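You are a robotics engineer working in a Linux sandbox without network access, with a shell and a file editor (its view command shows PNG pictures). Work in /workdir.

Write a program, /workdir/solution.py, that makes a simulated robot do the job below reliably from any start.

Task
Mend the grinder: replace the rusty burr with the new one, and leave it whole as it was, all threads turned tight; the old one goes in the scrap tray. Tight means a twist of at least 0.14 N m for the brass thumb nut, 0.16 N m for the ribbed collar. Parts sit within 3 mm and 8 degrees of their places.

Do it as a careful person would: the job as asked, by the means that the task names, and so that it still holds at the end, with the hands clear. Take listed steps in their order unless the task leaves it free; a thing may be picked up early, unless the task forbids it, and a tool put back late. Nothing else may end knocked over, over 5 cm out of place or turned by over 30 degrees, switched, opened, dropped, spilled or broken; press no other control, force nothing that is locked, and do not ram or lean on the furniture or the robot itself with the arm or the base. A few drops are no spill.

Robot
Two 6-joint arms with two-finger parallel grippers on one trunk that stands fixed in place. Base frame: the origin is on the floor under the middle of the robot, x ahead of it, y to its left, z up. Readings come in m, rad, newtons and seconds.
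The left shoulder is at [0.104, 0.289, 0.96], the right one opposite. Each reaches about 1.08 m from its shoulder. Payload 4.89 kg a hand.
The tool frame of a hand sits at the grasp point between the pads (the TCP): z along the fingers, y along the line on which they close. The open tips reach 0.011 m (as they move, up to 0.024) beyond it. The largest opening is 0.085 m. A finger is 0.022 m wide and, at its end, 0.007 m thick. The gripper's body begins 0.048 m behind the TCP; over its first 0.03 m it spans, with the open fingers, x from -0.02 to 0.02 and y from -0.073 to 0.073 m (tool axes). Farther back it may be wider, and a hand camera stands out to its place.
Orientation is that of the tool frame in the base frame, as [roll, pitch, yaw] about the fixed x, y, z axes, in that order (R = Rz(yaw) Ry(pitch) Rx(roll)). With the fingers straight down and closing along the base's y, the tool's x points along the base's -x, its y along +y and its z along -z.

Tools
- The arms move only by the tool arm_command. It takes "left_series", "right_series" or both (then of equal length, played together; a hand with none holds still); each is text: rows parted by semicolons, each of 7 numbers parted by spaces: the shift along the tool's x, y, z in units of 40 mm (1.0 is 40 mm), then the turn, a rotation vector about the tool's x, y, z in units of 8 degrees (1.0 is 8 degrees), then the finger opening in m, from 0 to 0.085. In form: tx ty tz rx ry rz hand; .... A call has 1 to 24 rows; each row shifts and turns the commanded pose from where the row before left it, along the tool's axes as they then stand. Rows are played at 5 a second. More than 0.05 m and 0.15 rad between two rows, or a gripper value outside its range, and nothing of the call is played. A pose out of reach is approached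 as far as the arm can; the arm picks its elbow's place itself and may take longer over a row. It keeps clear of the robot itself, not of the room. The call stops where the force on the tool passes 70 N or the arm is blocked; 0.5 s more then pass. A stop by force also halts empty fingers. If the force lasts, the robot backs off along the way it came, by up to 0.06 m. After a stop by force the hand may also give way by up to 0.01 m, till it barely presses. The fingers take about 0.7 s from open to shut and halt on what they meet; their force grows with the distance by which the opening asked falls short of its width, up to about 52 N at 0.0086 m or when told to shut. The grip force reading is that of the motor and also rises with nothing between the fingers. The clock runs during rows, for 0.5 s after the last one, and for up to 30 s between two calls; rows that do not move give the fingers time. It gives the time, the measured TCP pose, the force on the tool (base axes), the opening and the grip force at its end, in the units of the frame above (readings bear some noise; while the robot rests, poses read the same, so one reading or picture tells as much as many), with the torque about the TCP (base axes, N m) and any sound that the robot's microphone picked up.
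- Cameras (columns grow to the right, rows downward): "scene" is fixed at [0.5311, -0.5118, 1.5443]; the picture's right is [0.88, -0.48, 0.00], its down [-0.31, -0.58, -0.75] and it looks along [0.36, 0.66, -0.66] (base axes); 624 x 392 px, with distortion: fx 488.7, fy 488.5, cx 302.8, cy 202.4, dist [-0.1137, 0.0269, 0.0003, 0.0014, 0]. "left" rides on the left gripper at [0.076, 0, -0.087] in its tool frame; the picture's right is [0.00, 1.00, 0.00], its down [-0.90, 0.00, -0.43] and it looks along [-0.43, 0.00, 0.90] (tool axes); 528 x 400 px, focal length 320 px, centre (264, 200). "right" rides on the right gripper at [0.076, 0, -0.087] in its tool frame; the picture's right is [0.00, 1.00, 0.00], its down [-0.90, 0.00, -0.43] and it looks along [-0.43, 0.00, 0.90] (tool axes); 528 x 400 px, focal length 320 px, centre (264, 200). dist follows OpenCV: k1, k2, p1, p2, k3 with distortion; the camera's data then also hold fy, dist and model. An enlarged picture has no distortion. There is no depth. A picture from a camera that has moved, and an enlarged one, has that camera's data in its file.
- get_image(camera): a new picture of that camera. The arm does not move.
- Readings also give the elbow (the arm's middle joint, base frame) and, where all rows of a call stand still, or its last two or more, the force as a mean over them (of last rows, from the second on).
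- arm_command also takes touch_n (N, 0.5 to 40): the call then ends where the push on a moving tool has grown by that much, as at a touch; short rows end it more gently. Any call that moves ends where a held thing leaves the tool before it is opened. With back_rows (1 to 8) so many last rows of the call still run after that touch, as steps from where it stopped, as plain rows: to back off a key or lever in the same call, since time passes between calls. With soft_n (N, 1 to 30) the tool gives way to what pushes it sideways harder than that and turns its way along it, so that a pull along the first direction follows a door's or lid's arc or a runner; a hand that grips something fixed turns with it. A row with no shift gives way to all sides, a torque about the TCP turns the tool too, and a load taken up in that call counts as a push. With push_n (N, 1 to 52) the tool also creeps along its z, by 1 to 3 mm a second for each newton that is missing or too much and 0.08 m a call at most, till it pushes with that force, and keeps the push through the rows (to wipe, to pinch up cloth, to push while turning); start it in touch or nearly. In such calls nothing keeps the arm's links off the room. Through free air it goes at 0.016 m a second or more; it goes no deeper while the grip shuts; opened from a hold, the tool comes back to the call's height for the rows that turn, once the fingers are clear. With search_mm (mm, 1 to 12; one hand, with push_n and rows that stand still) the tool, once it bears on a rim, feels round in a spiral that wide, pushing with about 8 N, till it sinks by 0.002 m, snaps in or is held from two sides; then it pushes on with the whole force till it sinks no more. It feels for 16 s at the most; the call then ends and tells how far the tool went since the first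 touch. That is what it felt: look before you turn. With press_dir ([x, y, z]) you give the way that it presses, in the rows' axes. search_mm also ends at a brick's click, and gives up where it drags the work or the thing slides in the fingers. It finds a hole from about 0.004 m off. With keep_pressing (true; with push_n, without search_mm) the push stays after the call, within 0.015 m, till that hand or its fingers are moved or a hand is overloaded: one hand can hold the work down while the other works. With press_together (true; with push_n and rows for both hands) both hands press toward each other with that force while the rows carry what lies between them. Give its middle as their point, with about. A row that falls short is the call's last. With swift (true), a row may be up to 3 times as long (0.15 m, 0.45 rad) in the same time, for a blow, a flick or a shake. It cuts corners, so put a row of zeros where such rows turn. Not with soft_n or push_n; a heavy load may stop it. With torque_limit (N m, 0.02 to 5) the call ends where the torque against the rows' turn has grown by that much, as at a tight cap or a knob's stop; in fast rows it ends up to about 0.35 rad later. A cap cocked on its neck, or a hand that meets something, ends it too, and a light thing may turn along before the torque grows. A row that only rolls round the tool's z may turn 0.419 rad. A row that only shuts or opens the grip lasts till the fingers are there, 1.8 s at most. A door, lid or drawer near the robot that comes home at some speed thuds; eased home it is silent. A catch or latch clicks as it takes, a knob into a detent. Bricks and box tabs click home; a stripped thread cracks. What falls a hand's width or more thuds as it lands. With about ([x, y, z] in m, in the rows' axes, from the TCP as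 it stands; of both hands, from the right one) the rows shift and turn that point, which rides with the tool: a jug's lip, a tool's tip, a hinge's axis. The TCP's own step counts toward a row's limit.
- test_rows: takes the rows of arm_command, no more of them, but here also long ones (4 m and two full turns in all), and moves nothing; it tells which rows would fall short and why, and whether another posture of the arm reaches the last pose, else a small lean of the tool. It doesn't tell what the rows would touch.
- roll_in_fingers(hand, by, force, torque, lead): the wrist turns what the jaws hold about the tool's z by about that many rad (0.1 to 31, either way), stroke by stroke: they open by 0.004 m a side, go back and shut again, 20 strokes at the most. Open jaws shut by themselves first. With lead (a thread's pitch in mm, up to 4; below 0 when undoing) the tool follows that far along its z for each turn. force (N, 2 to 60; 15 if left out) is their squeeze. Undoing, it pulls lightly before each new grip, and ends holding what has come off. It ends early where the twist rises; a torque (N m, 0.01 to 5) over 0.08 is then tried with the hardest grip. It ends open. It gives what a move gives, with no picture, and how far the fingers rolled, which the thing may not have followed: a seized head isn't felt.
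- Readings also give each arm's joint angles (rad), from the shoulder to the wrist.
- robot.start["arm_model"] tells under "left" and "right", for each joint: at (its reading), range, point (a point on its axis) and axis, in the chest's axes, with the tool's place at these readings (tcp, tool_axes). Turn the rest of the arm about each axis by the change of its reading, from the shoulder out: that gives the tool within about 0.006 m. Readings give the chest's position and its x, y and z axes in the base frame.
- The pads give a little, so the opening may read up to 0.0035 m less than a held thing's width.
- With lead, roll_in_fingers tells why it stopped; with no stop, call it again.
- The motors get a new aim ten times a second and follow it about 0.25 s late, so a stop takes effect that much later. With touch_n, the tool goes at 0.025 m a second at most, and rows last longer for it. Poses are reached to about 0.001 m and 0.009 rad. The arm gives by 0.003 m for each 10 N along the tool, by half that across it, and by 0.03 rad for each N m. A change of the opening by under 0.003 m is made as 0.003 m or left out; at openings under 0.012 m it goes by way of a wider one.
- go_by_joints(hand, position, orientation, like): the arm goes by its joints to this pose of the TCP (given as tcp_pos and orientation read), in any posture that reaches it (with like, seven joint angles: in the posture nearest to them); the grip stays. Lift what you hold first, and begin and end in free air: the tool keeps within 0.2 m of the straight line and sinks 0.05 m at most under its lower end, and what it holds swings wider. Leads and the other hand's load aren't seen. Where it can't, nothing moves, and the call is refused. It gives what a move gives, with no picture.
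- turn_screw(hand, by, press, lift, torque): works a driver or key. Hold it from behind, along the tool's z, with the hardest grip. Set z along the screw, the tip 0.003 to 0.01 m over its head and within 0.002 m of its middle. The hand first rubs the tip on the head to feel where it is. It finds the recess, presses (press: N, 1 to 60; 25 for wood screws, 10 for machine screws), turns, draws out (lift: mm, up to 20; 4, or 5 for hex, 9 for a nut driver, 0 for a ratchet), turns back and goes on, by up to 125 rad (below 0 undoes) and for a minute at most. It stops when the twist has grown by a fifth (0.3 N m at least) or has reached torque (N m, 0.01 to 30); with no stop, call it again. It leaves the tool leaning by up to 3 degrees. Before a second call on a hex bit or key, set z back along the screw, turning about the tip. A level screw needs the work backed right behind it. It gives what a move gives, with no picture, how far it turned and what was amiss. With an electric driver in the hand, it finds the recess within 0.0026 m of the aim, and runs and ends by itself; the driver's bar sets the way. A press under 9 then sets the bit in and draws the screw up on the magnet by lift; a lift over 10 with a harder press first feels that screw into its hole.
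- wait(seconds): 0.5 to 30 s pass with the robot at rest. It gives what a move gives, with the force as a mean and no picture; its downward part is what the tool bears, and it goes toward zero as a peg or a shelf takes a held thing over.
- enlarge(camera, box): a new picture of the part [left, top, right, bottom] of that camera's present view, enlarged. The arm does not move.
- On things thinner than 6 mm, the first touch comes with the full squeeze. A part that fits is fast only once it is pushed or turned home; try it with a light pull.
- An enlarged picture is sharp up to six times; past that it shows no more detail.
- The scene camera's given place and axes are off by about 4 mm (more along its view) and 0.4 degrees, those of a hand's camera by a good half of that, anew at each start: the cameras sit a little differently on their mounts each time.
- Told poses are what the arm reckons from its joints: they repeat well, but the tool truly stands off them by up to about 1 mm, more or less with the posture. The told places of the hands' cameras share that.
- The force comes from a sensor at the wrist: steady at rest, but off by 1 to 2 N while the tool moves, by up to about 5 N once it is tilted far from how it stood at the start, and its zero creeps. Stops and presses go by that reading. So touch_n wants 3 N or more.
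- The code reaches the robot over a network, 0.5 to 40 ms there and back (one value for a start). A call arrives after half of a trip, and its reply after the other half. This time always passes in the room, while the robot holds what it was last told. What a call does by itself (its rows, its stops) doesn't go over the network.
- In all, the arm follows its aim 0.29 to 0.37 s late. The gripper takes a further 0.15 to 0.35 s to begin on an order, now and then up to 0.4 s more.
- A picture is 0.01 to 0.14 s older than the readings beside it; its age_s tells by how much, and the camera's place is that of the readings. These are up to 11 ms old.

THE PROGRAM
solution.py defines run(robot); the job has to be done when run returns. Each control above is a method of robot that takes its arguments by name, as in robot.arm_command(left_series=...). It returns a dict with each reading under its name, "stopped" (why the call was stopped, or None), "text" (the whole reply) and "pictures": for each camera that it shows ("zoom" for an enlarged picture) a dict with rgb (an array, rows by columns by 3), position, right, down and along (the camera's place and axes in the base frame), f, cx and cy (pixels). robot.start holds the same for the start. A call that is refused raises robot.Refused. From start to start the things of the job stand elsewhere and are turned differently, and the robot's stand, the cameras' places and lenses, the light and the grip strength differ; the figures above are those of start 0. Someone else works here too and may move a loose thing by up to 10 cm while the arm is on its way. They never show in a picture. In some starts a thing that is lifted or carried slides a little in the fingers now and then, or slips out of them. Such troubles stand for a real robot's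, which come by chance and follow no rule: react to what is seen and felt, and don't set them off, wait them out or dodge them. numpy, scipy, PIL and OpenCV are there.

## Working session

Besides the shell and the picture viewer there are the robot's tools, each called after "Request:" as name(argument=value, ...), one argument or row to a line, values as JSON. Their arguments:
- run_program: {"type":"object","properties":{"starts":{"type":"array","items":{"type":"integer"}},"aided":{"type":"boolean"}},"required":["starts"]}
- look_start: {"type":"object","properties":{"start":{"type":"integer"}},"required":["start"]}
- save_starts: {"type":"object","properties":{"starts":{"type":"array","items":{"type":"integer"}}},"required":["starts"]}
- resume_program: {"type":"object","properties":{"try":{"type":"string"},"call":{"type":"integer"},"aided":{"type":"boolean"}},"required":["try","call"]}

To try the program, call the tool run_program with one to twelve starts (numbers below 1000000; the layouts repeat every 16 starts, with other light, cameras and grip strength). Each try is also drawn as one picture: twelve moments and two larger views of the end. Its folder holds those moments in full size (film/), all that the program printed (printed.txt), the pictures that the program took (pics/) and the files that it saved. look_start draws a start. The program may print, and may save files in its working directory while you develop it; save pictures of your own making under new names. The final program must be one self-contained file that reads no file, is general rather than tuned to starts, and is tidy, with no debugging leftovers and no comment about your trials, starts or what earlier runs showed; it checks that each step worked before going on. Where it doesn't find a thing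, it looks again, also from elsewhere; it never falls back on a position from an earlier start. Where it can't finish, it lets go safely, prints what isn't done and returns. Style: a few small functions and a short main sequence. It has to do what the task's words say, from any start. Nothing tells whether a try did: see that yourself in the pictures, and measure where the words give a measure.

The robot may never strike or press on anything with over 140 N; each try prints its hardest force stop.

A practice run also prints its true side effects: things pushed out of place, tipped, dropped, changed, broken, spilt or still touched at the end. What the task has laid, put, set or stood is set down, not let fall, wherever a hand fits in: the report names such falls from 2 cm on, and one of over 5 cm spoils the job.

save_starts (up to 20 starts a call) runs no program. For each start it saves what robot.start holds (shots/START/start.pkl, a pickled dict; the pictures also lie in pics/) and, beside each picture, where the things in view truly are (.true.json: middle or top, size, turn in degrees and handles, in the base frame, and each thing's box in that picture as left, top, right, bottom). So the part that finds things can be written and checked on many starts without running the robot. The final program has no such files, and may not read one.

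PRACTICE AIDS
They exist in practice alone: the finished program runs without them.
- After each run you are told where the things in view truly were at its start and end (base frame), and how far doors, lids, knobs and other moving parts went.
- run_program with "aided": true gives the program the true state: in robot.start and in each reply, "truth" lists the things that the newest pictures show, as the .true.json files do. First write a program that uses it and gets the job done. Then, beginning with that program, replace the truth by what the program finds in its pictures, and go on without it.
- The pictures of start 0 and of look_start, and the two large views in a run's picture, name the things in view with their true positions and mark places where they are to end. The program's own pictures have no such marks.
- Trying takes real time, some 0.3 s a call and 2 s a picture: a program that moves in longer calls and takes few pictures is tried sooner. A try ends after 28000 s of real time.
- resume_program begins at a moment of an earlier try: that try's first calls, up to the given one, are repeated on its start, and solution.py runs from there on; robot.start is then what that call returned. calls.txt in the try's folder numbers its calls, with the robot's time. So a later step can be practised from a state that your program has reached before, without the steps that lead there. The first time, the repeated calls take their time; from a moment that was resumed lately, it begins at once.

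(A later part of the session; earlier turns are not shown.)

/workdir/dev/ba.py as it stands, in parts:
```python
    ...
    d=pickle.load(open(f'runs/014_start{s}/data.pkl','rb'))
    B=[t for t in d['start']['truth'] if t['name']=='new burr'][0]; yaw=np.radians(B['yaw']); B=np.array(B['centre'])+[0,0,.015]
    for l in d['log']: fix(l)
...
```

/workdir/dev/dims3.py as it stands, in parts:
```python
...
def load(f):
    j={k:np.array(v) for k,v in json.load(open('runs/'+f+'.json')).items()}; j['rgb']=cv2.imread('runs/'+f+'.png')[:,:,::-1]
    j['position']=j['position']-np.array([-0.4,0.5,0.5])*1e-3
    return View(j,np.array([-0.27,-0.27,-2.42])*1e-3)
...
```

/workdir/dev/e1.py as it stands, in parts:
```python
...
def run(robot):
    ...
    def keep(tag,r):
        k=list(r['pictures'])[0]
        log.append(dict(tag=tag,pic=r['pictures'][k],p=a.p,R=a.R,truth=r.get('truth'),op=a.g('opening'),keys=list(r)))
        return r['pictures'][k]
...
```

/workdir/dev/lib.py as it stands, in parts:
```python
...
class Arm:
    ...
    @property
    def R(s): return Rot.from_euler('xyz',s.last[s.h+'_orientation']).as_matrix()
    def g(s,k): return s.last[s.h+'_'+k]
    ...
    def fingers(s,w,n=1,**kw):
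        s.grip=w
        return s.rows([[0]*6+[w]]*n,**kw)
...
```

View /workdir/dev/o.png

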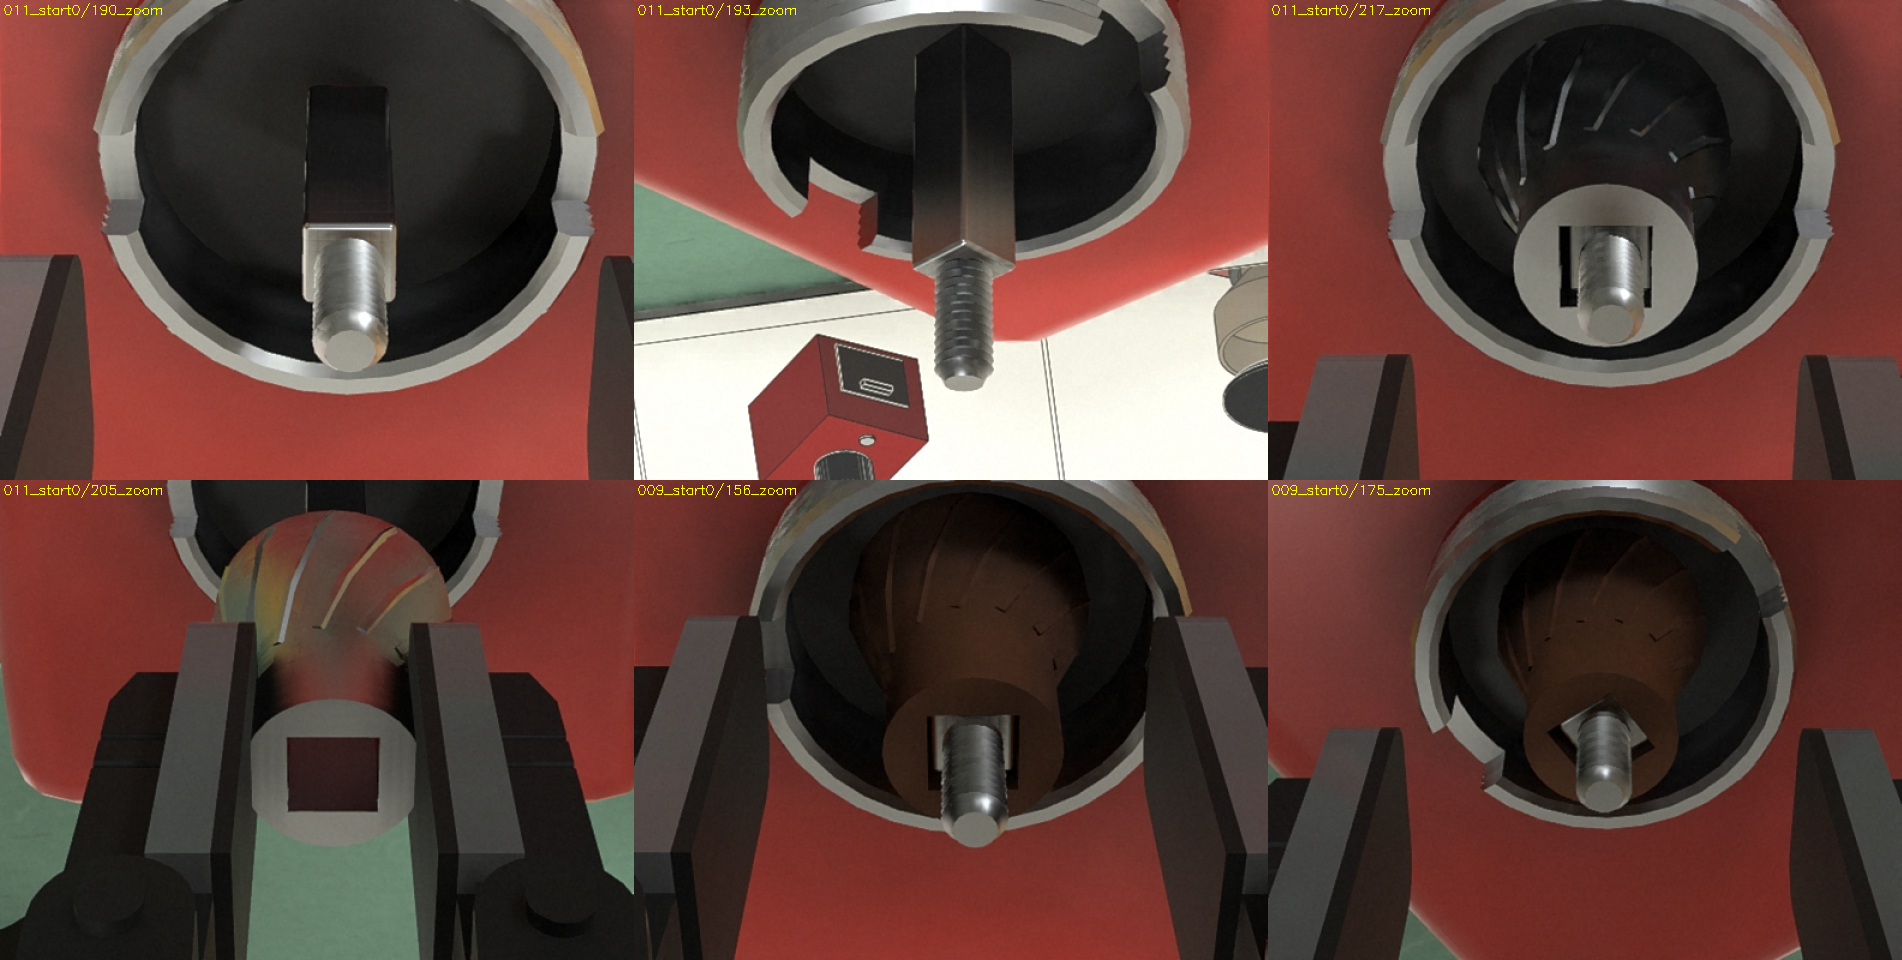

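```bash
cd /workdir; cat > dev/main.py <<'E'
"""Mends the coffee grinder: strips it to its shaft, swaps the burr and builds it up again.

Poses are 4x4 matrices in the base frame. A part's pose lies in the middle of its top face.
"""
import itertools
from dataclasses import dataclass

import cv2
import numpy as np
from numpy.linalg import inv, norm
from scipy.spatial.transform import Rotation

TABLE = 0.74            # height of the bench top
BODY_TOP = 0.098        # the grinder's housing, over the bench
STUD_TOP = 0.136        # the tip of its shaft, over the bench
TRAY_FLOOR = 0.004
TRAY_SIZE = np.array([0.124, 0.094])
WIDE_OPEN = 0.085
TRIES = 6


class Mishap(Exception):
    """A step went wrong, and may be tried again."""


# ---------------------------------------------------------------- geometry

def frame(shift=(0, 0, 0), turn=(0, 0, 0)):
    pose = np.eye(4)
    pose[:3, :3], pose[:3, 3] = Rotation.from_rotvec(turn).as_matrix(), shift
    return pose


def upright(place, yaw=0.0):
    return frame(place, (0, 0, yaw))


def downward(yaw, tilt):
    """The tool with its fingers down and its camera behind them, leaning toward yaw by tilt."""
    return frame(turn=(0, 0, yaw)) @ frame(turn=(0, np.pi - tilt, 0))


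def raised(pose, by):
    return frame((0, 0, by)) @ pose


def apply(pose, points):
    return points @ pose[:3, :3].T + pose[:3, 3]


def heading(pose):
    return np.arctan2(pose[1, 0], pose[0, 0])


def slant(pose):
    return np.arccos(min(1.0, abs(pose[2, 2])))


def wrap(angle):
    return (angle + np.pi) % (2 * np.pi) - np.pi


def circle(radius, centre=(0, 0, 0), count=60):
    """Outlines are arrays of short strokes, each a pair of points."""
    angles = np.arange(count)[:, None] * 2 * np.pi / count + [0, 0.001]
    return centre + radius * np.stack([np.cos(angles), np.sin(angles), 0 * angles], -1)


def line(start, end, count=10):
    shares = np.linspace(0, 1, count)[:, None, None] + [[0], [0.001]]
    return start + shares * np.subtract(end, start)


def repeated(outline, times):
    return np.vstack([apply(upright((0, 0, 0), 2 * np.pi * k / times), outline) for k in range(times)])


# ---------------------------------------------------------------- the things

@dataclass(eq=False)
class Part:
    name: str
    outline: np.ndarray         # the round edges of its top face
    radius: float
    height: float               # from its foot to its top face
    seat: float                 # its top face over the bench, when fitted
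    width: float = 0.0          # between the pads
    depth: float = 0.0          # of the fingertips under its top face
    aside: float = 0.0          # of the grip from its axis
    ways: int = 4               # in how many turned positions it may be fitted
    key: np.ndarray = None      # the edges that show how it is turned
    brown: bool = False
    pitch: float = 0.0          # of its thread
    travel: float = 0.0         # from the thread's start to its seat
    twist: float = 0.0          # what counts as tight, N m
    tight: bool = False
    pose: np.ndarray = None


def make_parts():
    """The bare neck, the stack on it from the bottom up, and the new burr."""
    hole = repeated(line((0.00442, -0.0035, 0), (0.00442, 0.0035, 0)), 4)
    lug = [(0.0208, -0.004, -0.011), (0.024, -0.004, -0.011), (0.024, 0.004, -0.011), (0.0208, 0.004, -0.011)]
    lugs = repeated(np.vstack([line(a, b, 5) for a, b in zip(lug, lug[1:])]), 2)
    burr = dict(outline=circle(0.0088), radius=0.0135, height=0.030, seat=0.125, width=0.017, depth=0.013, key=hole)
    return [
        Part('neck', np.vstack([circle(0.0236), circle(0.0218)]), 0.025, 0.011, 0.1088),
        Part('rusty burr', brown=True, **burr),
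        Part('thumb nut', np.vstack([circle(0.0105), circle(0.0033, count=30)]), 0.011, 0.014, 0.139,
             width=0.0205, depth=0.012, brown=True, pitch=0.001, travel=0.0064, twist=0.14),
        Part('ring burr', np.vstack([circle(0.0204), circle(0.0153)]), 0.024, 0.025, 0.120,
             width=0.039, depth=0.008, ways=2, key=lugs),
        Part('collar', np.vstack([circle(0.0287), circle(0.0223, (0, 0, -0.0014))]), 0.029, 0.037, 0.1364,
             width=0.056, depth=0.022, pitch=0.002, travel=0.005, twist=0.16),
        Part('hopper', np.vstack([circle(0.0416), circle(0.0386)]), 0.042, 0.070, 0.194,
             width=0.005, depth=0.025, aside=0.040, ways=1, brown=True),
        Part('lid', circle(0.0429, count=120), 0.043, 0.0085, 0.1955, width=0.023, depth=-0.003, ways=1),
        Part('new burr', **burr),
    ]


BUTTON = circle(0.0075, (0, -0.048, 0.102))     # in the grinder's frame: on its axis, at the bench
FINGERTIPS = np.vstack([line(np.multiply(a, (1, side, 1)), np.multiply(b, (1, side, 1)))
                        for side in (1, -1) for a, b in (
                            ((0.0098, 0.0445, 0.0092), (0.0098, 0.048, 0.0092)),
                            ((-0.006, 0.0425, 0.011), (0.007, 0.0425, 0.011)),
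                            ((-0.011, 0.0425, 0.004), (-0.011, 0.0425, -0.008)),
                            ((0.011, 0.0495, 0.008), (0.011, 0.0495, 0.001)))])
CAMERA = frame((0.076, 0, -0.087), (0, -0.4438, 0)) @ frame(turn=(0, 0, np.pi / 2))


# ---------------------------------------------------------------- pictures

def sample(image, pixels):
    pixels = pixels.astype(np.float32) - 0.5
    return cv2.remap(image, pixels[..., 0], pixels[..., 1], cv2.INTER_LINEAR, borderValue=(np.nan,) * 3)


def edge_field(image, blur):
    """Per pixel, the direction across an edge as a doubled angle; near zero where there is none."""
    down, right = np.nan_to_num(np.gradient(cv2.GaussianBlur(image, (0, 0), blur), axis=(0, 1)))
    field = ((right + 1j * down) ** 2).sum(2) / ((right ** 2 + down ** 2).sum(2) + (1.6 / blur) ** 2)
    return np.dstack([field.real, field.imag]).astype(np.float32)


def crossing(strokes):
    """What edge_field holds where an edge runs along these flat strokes."""
    along = (strokes[..., 1, :2] - strokes[..., 0, :2]) @ [1, 1j]
    doubled = -(along / abs(along)) ** 2
    return np.stack([doubled.real, doubled.imag], -1)


class View:
    """A picture, with the pose of the camera that took it."""

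    def __init__(self, picture, camera):
        self.camera, self.focal = camera, picture['f']
        self.centre = np.array([picture['cx'], picture['cy']])
        self.rgb = cv2.GaussianBlur(picture['rgb'].astype(np.float32), (0, 0), 1.0)

    def pixel(self, points):
        seen = apply(inv(self.camera), points)
        return self.centre + self.focal * seen[..., :2] / seen[..., 2:]

    def scale(self, pose):
        """Pixels per metre at this pose."""
        return self.focal / norm(pose[:3, 3] - self.camera[:3, 3])

    def plan(self, centre, half, cell):
        """A level grid of points round centre, and their colours."""
        steps = np.arange(-round(half / cell), round(half / cell) + 1) * cell
        points = centre + np.stack(np.broadcast_arrays(steps[None], steps[:, None], 0), -1)
        return points, sample(self.rgb, self.pixel(points))

    def search(self, outline, centre, spread, count):
        """The likeliest places of a level, round outline within spread of centre."""
        size = abs(outline[..., :2]).max()
        cell = np.clip(spread / 40, 0.0003, 0.0008)
        points, colours = self.plan(centre, spread + size + 4 * cell, cell)
        field, half = edge_field(colours, 0.8), int(size / cell) + 2
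        kernel = np.zeros((2 * half + 1, 2 * half + 1, 2), np.float32)
        columns, rows = np.round(outline[:, 0, :2].T / cell).astype(int) + half
        np.add.at(kernel, (rows, columns), crossing(outline) / len(outline))
        score = sum(cv2.filter2D(field[..., k], -1, kernel[..., k], borderType=cv2.BORDER_CONSTANT) for k in (0, 1))
        peaks = (score == cv2.dilate(score, np.ones((9, 9)))) & (score > 0.3)
        return points[peaks][np.argsort(-score[peaks])[:count]]

    def sweep(self, outline, pose, spans):
        """The best of a grid of poses: so far each way along and about the axes of this one."""
        step, lever = 0.0006, norm(outline, axis=2).max()
        counts = 2 * np.ceil(np.multiply(spans, [1, 1, 1, lever, lever, lever]) / step).astype(int) + 1
        grid = np.array(list(itertools.product(*(np.linspace(-s, s, n) for s, n in zip(spans, counts)))))
        turned = np.einsum('gij,nkj->gnki', Rotation.from_rotvec(grid[:, 3:]).as_matrix(), outline)
        strokes = self.pixel(apply(pose, turned + grid[:, None, None, :3]))
        field = edge_field(self.rgb, max(0.5, 0.4 * step * self.scale(pose)))
        score = np.nan_to_num(sample(field, strokes[:, :, 0]) * crossing(strokes)).sum(2).mean(1)
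        return pose @ frame(*np.split(grid[score.argmax()], 2))

    def edges(self, strokes, reach):
        """For each stroke: the nearest strong edge within reach (pixels), its normal and its contrast."""
        pixels = self.pixel(strokes)
        along = pixels[:, 1] - pixels[:, 0]
        along /= norm(along, axis=1, keepdims=True)
        normal, steps = along[:, ::-1] * [1, -1], np.arange(-int(reach) - 3, int(reach) + 4)
        across = pixels[:, :1] + normal[:, None] * steps[:, None]
        profile = sum(sample(self.rgb, across + k * along[:, None]) for k in (-2, 0, 2)) / 3
        slope = np.nan_to_num(norm(profile[:, 2:] - profile[:, :-2], axis=2))
        left, middle, right, steps = slope[:, :-2], slope[:, 1:-1], slope[:, 2:], steps[2:-2]
        peaks = middle * (middle >= np.maximum(left, right))
        best = np.arange(len(strokes)), (peaks * np.exp(-0.5 * (steps / reach) ** 2)).argmax(1)
        between = 0.5 * (left - right)[best] / np.minimum((left + right - 2 * middle)[best], -1e-6)
        return pixels[:, 0] + normal * (steps[best[1]] + between.clip(-1, 1))[:, None], normal, peaks[best]

    def fit(self, outline, pose, slack):
        """Snaps an outline to the edges, with this slack along and about its axes.

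        Gives the pose and the share of the outline that lies on an edge.
        """
        change, scale, stiffness = np.zeros(6), self.scale(pose), np.maximum(slack, 1e-5) ** -2.0

        def misses(change):
            placed = apply(pose @ frame(*np.split(change, 2)), outline[:, 0])
            return ((self.pixel(placed) - found) * normal).sum(1) / scale

        for reach in (0.001, 0.0007, 0.0005):
            found, normal, contrast = self.edges(apply(pose @ frame(*np.split(change, 2)), outline), reach * scale)
            for width in reach / np.array([2, 3, 4]):
                miss = misses(change)
                slopes = np.array([misses(change + nudge) - miss for nudge in 1e-5 * np.eye(6)]) / 1e-5
                weights = (np.minimum(contrast / 5, 1) / (1 + (miss / width) ** 2) / 0.0003) ** 2
                change -= np.linalg.solve(slopes * weights @ slopes.T + np.diag(stiffness),
                                          slopes @ (weights * miss) + stiffness * change)
        near = max(0.0002, 0.5 / scale, 0.005 * np.ptp(outline[..., 0]))
        return pose @ frame(*np.split(change, 2)), np.mean((abs(misses(change)) < near) & (contrast > 2))

    def shows(self, part, guess):
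        """The pose of the part if it is about at guess, else None."""
        pose, share = self.fit(part.outline, guess, (0.005, 0.005, 0.005, 0.05, 0.05, 0))
        if part.key is not None:
            pose = self.sweep(part.key, pose, (0, 0, 0, 0, 0, np.pi / part.ways))
            pose, share = self.fit(np.vstack([part.outline, part.key]), pose, (0.005, 0.005, 0.005, 0.05, 0.05, 0.1))
        face = apply(pose, 0.95 * part.outline[None, :60, 0])
        red, _, blue = np.median(np.nan_to_num(sample(self.rgb, self.pixel(face)))[0], axis=0)
        return pose if share > 0.5 and (red > 1.4 * blue) == part.brown else None


def find_grinder(picture):
    """Roughly where the grinder stands: the largest red patch in a picture of the scene camera."""
    red, green, blue = np.moveaxis(cv2.GaussianBlur(picture['rgb'].astype(np.float32), (0, 0), 1.0), 2, 0)
    mask = cv2.morphologyEx(np.uint8(red > 2 * np.maximum(green, blue) + 8), cv2.MORPH_OPEN, np.ones((3, 3)))
    count, _, stats, middles = cv2.connectedComponentsWithStats(mask)
    if count < 2 or stats[1:, cv2.CC_STAT_AREA].max() < 400:
        return None
    lens = np.array([[picture['f'], 0, picture['cx']], [0, picture.get('fy', picture['f']), picture['cy']], [0, 0, 1]])
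    middle = middles[1 + stats[1:, cv2.CC_STAT_AREA].argmax()]
    x, y = cv2.undistortPoints(middle[None, None], lens, picture.get('dist')).ravel()
    ray = x * picture['right'] + y * picture['down'] + picture['along']
    place = picture['position'] + ray * (TABLE + 0.7 * BODY_TOP - picture['position'][2]) / ray[2]
    return upright((*place[:2], TABLE), -np.pi / 2)


def find_tray(view, centre):
    """The pose of the scrap tray's floor: a yellow rectangle of the right size, seen whole."""
    points, colours = view.plan((*centre[:2], TABLE + 0.02), 0.5, 0.002)
    red, green, blue = np.moveaxis(np.nan_to_num(colours), 2, 0)
    yellow = np.uint8((green > 2.2 * blue + 5) & (red > green) & (red < 1.7 * green))
    for contour in cv2.findContours(yellow, cv2.RETR_EXTERNAL, cv2.CHAIN_APPROX_SIMPLE)[0]:
        middle, sides, angle = cv2.minAreaRect(contour)
        if abs(0.002 * np.sort(sides)[::-1] - TRAY_SIZE).max() < 0.018:
            place = points[0, 0, :2] + 0.002 * np.array(middle)
            return upright((*place, TABLE + TRAY_FLOOR), np.radians(angle + 90 * (sides[1] > sides[0])))
    return None


def find_room(view, centre):
    """Places on the bench, each with its distance from all that is not bare green bench."""
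    points, colours = view.plan((*centre[:2], TABLE), 0.4, 0.002)
    tint = np.log(np.nan_to_num(colours) + 4)
    tint -= tint.mean(2, keepdims=True)
    green = tint[..., 1] - tint[..., 0] > 0.08
    bare = norm(tint - np.median(tint[green], axis=0), axis=2) < 0.09
    room = 0.002 * cv2.distanceTransform(np.pad(np.uint8(bare), 1), cv2.DIST_L2, 5)[1:-1, 1:-1]
    return points[::5, ::5].reshape(-1, 3), room[::5, ::5].ravel()


# ---------------------------------------------------------------- the arm

def fingertip(opening):
    """How far the fingertips reach beyond the TCP."""
    return np.interp(opening, (0.02, 0.039, 0.056, 0.085), (0.024, 0.0215, 0.018, 0.011))


def hull(opening):
    """Points on the fingers, their links, the gripper's body and the camera, in the tool frame."""
    half = opening / 2
    boxes = ((0, 0.011, half + 0.008, fingertip(opening)), (0, 0.018, half + 0.02, -0.015),
             (0, 0.02, half + 0.032, -0.03), (0, 0.04, 0.073, -0.06), (0.08, 0.03, 0.035, -0.06))
    return np.array([(x + dx * i, dy * j, z) for x, dx, dy, z in boxes for i in (-1, 0, 1) for j in (-1, -0.5, 0.5, 1)])


class Hand:
    """One arm, with its gripper and its camera."""

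    def __init__(self, robot, side):
        self.robot, self.side, self.mount = robot, side, CAMERA
        self.shoulder = np.array([0.06, 0.42 if side == 'left' else -0.42, 0.96])
        self.opening, self.part, self.hold = WIDE_OPEN, None, None
        self.note(robot.start, True)

    def note(self, reply, aimless=False):
        self.reply = reply
        self.pose = frame(self.read('tcp_pos'), Rotation.from_euler('xyz', self.read('orientation')).as_rotvec())
        if aimless or reply['stopped']:
            self.aim = self.pose
        return reply['stopped'] or ''

    def read(self, name):
        return self.reply[f'{self.side}_{name}']

    def bearing(self, pose):
        x, y, _ = pose[:3, 3] - self.shoulder
        return np.arctan2(y, x)

    def reaches(self, pose):
        x, y, z = apply(pose, np.array([0, 0, -0.242])) - self.shoulder
        lean = np.arctan2(pose[:2, 2] @ (x, y) / np.hypot(x, y), -pose[2, 2])
        out = np.sqrt(max(0.0, x * x + y * y - 0.133 ** 2))
        return np.hypot(out - 0.0997 * np.cos(lean), z - 0.0997 * np.sin(lean)) < 0.812

    def eased(self, pose):
        """The pose, leaning outward as far as it takes to reach it."""
        bearing, pose = self.bearing(pose), pose.copy()
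        lean = frame(turn=0.03 * np.array([np.sin(bearing), -np.cos(bearing), 0]))[:3, :3]
        while not self.reaches(pose) and slant(pose) < 0.9:
            pose[:3, :3] = lean @ pose[:3, :3]
        return pose

    def play(self, goal, step, rest=0, **options):
        """Goes straight to goal in rows of at most step; gives why it was stopped, if it was."""
        shift, turn = (inv(self.aim) @ goal)[:3, 3], Rotation.from_matrix((inv(self.aim) @ goal)[:3, :3]).as_rotvec()
        count = int(max(norm(shift) / step, norm(turn) / min(0.14, 4 * step))) + 1
        rows = [(*(shift @ frame(turn=turn * k / count)[:3, :3] / count / 0.04), *np.degrees(turn / count) / 8)
                for k in range(count)] + [(0,) * 6] * rest
        self.aim = goal
        for first in range(0, len(rows), 24):
            series = '; '.join(' '.join(f'{v:.6f}' for v in (*row, self.opening)) for row in rows[first:first + 24])
            stop = self.note(self.robot.arm_command(**{f'{self.side}_series': series}, **options))
            if stop:
                break
        if self.part and ('left the tool' in stop or self.read('opening') < self.part.width - 0.004):
            lost, self.part = self.part, None
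            raise Mishap(f'the {lost.name} slipped out of the fingers')
        return stop

    def move(self, goal, rest=0):
        stop = self.play(goal, 0.03 if self.part else 0.045, rest)
        if stop:
            raise Mishap(stop)

    def feel(self, goal, force=5):
        """Goes slowly to goal; tells whether it met something on the way."""
        return bool(self.play(goal, 0.005, touch_n=force))

    def set_fingers(self, opening):
        self.opening = opening
        self.play(self.aim, 0.01)

    def roll(self, **how):
        stop = self.note(self.robot.roll_in_fingers(hand=self.side, **how), True)
        return stop, abs(self.reply.get('fingers rolled', 0))

    def travel(self, goal, level):
        """Goes to goal by a way on which the TCP crosses the bench no lower than level."""
        if self.aim[2, 3] < level - 0.002:
            self.move(self.eased(raised(self.aim, level - self.aim[2, 3])))
        wrist = self.read('joint angles')[-1]
        if abs(wrist - Rotation.from_matrix((inv(self.aim) @ goal)[:3, :3]).as_rotvec()[2]) > 2.4:
            self.move(self.eased(self.aim @ frame(turn=(0, 0, wrist))))
        if goal[2, 3] < level - 0.002:
            self.move(self.eased(raised(goal, level - goal[2, 3])))
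        self.move(self.eased(goal), rest=2)

    def look(self, pose=None, radius=None):
        """A picture; enlarged round pose, if one is given."""
        camera = self.pose @ self.mount
        if pose is None:
            return View(self.robot.get_image(camera=self.side)['pictures'][self.side], camera)
        whole = self.robot.start['pictures'][self.side]
        view, size = View(whole, camera), np.array(whole['rgb'].shape[1::-1]) / 2
        half = size * np.clip(radius * view.scale(pose) / size[1], 1 / 6, 0.9)
        middle = view.pixel(pose[:3, 3]).clip(half, 2 * size - half)
        box = [int(v) for v in (*(middle - half), *(middle + half))]
        return View(self.robot.enlarge(camera=self.side, box=box)['pictures']['zoom'], camera)

    def calibrate(self, view):
        """Finds how the camera sits on its mount, from a view of the wide open fingers."""
        seen = view.sweep(FINGERTIPS, self.pose, (0.005, 0.005, 0.006, 0, 0, 0))
        seen, share = view.fit(FINGERTIPS, seen, (0.005, 0.005, 0.005, 0, 0, 0.004))
        if share > 0.6:
            self.mount = view.camera = inv(seen) @ view.camera
            view.camera = self.pose @ self.mount
        return share > 0.6
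E
cat > dev/t1.py <<'E'
import sys; sys.path.insert(0,'dev')
from main import *
import pickle, time, json, glob
np.set_printoptions(precision=2,suppress=True,linewidth=170)
ba=pickle.load(open('dev/ba.pkl','rb'))
def T(l):
    P=np.eye(4); P[:3,:3]=l['R']; P[:3,3]=l['p']; return P
for s in (0,1,2,3,4,6,7,9,10,12,13,14):
    d=pickle.load(open(f'runs/014_start{s}/data.pkl','rb')); l=d['log'][0]; P=T(l)
    v=View(l['pic'],P@CAMERA); t=time.time()
    seen=v.sweep(FINGERTIPS,P,(0.005,0.005,0.006,0,0,0)); s0=(inv(P)@seen)[:3,3]*1e3
    seen,q=v.fit(FINGERTIPS,seen,(.005,.005,.005,0,0,.004))
    mount=inv(seen)@v.camera
    out=''
    if s in ba:
        x=ba[s]; ref=CAMERA@frame(x[:3]*1e-3,-np.radians(x[3:6]))
        for pt in ([0,0,0.012],[0.03,0,0.1]):
            out+=str((apply(mount@inv(ref),np.array(pt))-pt)*1e3)
        out+=' burr dz %.2f'%x[8]
    print(s,s0,(inv(P)@seen)[:3,3]*1e3,round(q,2),out,round(time.time()-t,2))
for s in range(16):
    st=pickle.load(open(f'shots/{s}/start.pkl','rb'))
    G=[t for t in json.load(open(glob.glob(f'shots/{s}/pics/*scene.true.json')[0]))['things'] if t['name']=='hopper lid'][0]['centre']
    g=find_grinder(st['pictures']['scene']); print(s,None if g is None else (g[:2,3]-G[:2])*1e3,end=' | ')
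E
python3 dev/t1.py
```

```text
0 [-1.11  0.56  1.64] [-0.91  0.47  1.62] 0.74 [-0.38 -0.1   0.45][-0.39 -0.12  0.45] burr dz 0.01 0.68
1 [ 2.78  0.   -1.09] [ 2.86  0.02 -1.05] 0.62 [ 0.17 -0.35  0.02][0.2  0.16 0.01] burr dz 1.36 0.44
2 [-0.56 -1.11 -1.64] [-0.34 -1.07 -1.3 ] 0.71  0.45
3 [ 0.56 -1.11  1.09] [ 1.26 -1.36  0.28] 0.74  0.42
4 [ 1.67 -3.89 -1.64] [ 2.29 -3.72 -2.24] 0.75 [-0.25 -0.09  1.37][0.1  0.05 1.25] burr dz 0.86 0.44
6 [-1.67 -1.67  3.27] [-1.39 -1.32  3.46] 0.64 [-0.29  0.02  0.54][-0.04  0.05  0.45] burr dz 0.17 0.48
7 [ 3.89  1.11 -2.18] [ 4.5   1.13 -2.38] 0.75 [-0.57  0.02  0.37][-0.32 -0.13  0.29] burr dz -0.29 0.42
9 [-1.11 -1.67 -1.09] [-0.74 -1.99 -0.65] 0.71  0.44
10 [ 1.67 -0.56  3.82] [ 2.55 -0.73  3.42] 0.72  0.43
12 [ 2.78  1.67 -1.09] [ 2.78  1.54 -0.37] 0.75 [-0.41  0.11  0.5 ][-0.16 -0.26  0.41] burr dz -0.15 0.38
13 [ 1.67 -0.56  0.55] [ 2.15 -0.74  0.1 ] 0.76 [-0.3   0.01  0.16][-0.06  0.33  0.07] burr dz -0.15 0.35
14 [ 0.56  0.56 -2.18] [ 0.74  0.56 -2.22] 0.75  0.36
0 [ -6.43 -24.3 ] | 1 [-45.9  -42.11] | 2 [ -5.11 -33.04] | 3 [-7.51 35.26] | 4 [-21.75 -48.58] | 5 [-26.39 -21.77] | 6 [ -3.4  -58.23] | 7 [-15.63 -39.61] | 8 [-14.99 -15.39] | 9 [  5.57 -14.05] | 10 [-5.81 -5.86] | 11 [-20.55 -51.37] | 12 [-11.86 -19.9 ] | 13 [-2.65 28.32] | 14 [-15.13 -26.65] | 15 [-18.99 -43.42] | 
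```

```bash
cd /workdir; cat > dev/t2.py <<'E'
import sys; sys.path.insert(0,'dev')
from main import *
import pickle, time, json, glob
np.set_printoptions(precision=2,suppress=True,linewidth=170)
ba=pickle.load(open('dev/ba.pkl','rb'))
def T(l):
    P=np.eye(4); P[:3,:3]=l['R']; P[:3,3]=l['p']; return P
A=[];B=[]
for s,x in ba.items():
    d=pickle.load(open(f'runs/014_start{s}/data.pkl','rb')); ref=CAMERA@frame(x[:3]*1e-3,-np.radians(x[3:6]))
    def res(l,sl):
        P=T(l); v=View(l['pic'],P@ref); st=apply(P,FINGERTIPS[sl]); sc=v.scale(P)
        f,n,c=v.edges(st,0.001*sc)
        return np.median((((f-v.pixel(st[:,0]))*n).sum(1)/sc*1e3).reshape(-1,10),axis=1),np.median(c.reshape(-1,10),axis=1)
    a,c=res(d['log'][0],slice(0,80)); b=np.r_[res(d['log'][2],slice(0,40))[0],res(d['log'][1],slice(40,80))[0]]
    print(s,a,b,c.round()); A.append(a);B.append(b)
print(np.median(A,0),np.median(B,0))
d=pickle.load(open(f'runs/014_start0/data.pkl','rb')); x=ba[0]; ref=CAMERA@frame(x[:3]*1e-3,-np.radians(x[3:6]))
ims=[]
for l in d['log'][:3]:
    v=View(l['pic'],T(l)@ref); im=(255*(l['pic']['rgb'][:,:,::-1]/255)**0.6).astype(np.uint8).copy()
    for q in v.pixel(apply(T(l),FINGERTIPS[:,0])): cv2.circle(im,tuple(int(k) for k in q),1,(0,0,255),-1)
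    ims.append(im)
cv2.imwrite('dev/o.png',np.hstack(ims))
E
python3 dev/t2.py
```

```text
0 [-0.05 -0.17  0.17 -0.39 -0.18  0.06 -0.19  0.38] [ 0.1  -0.04  0.1  -0.35 -0.2  -0.02 -0.11  0.34] [80. 65. 94. 73. 50. 71. 99. 49.]
1 [ 0.08 -0.27  0.35 -0.28  0.36  0.27  0.05  0.5 ] [ 0.14 -0.18  0.27 -0.2   0.31  0.22  0.08  0.44] [ 72. 104. 106.  74.  52.  72.  36.  45.]
4 [-0.42 -0.56  0.38 -0.45  0.78  0.49 -0.06  0.67] [-0.33 -0.4   0.22 -0.33  0.63  0.36  0.11  0.59] [ 78.  90.  89.  74.  50.  67. 144.  45.]
6 [-0.14 -0.14  0.23 -0.5   0.13  0.22 -0.3   0.45] [ 0.09 -0.03  0.1  -0.39  0.02  0.11 -0.09  0.37] [27. 67. 93. 71. 57. 66. 36. 39.]
7 [ 0.3  -0.11  0.38 -0.3  -0.22  0.1  -0.32  0.32] [ 0.38 -0.    0.25 -0.18 -0.29 -0.01 -0.18  0.25] [ 89. 115. 116.  88.  57.  78. 172.  60.]
12 [ 0.09 -0.13  0.2  -0.29 -0.09  0.25 -0.26  0.15] [ 0.17 -0.07  0.15 -0.22 -0.16  0.2  -0.25  0.11] [ 76. 104. 102.  80.  88.  87. 101.  57.]
13 [ 0.29  0.01  0.26 -0.37 -0.05  0.09 -0.16  0.34] [ 0.39  0.12  0.13 -0.32 -0.12  0.03 -0.09  0.3 ] [ 48. 126. 141.  45.  49.  56.  47.  41.]
[ 0.08 -0.14  0.26 -0.37 -0.05  0.22 -0.19  0.38] [ 0.14 -0.04  0.15 -0.32 -0.12  0.11 -0.09  0.34]
```

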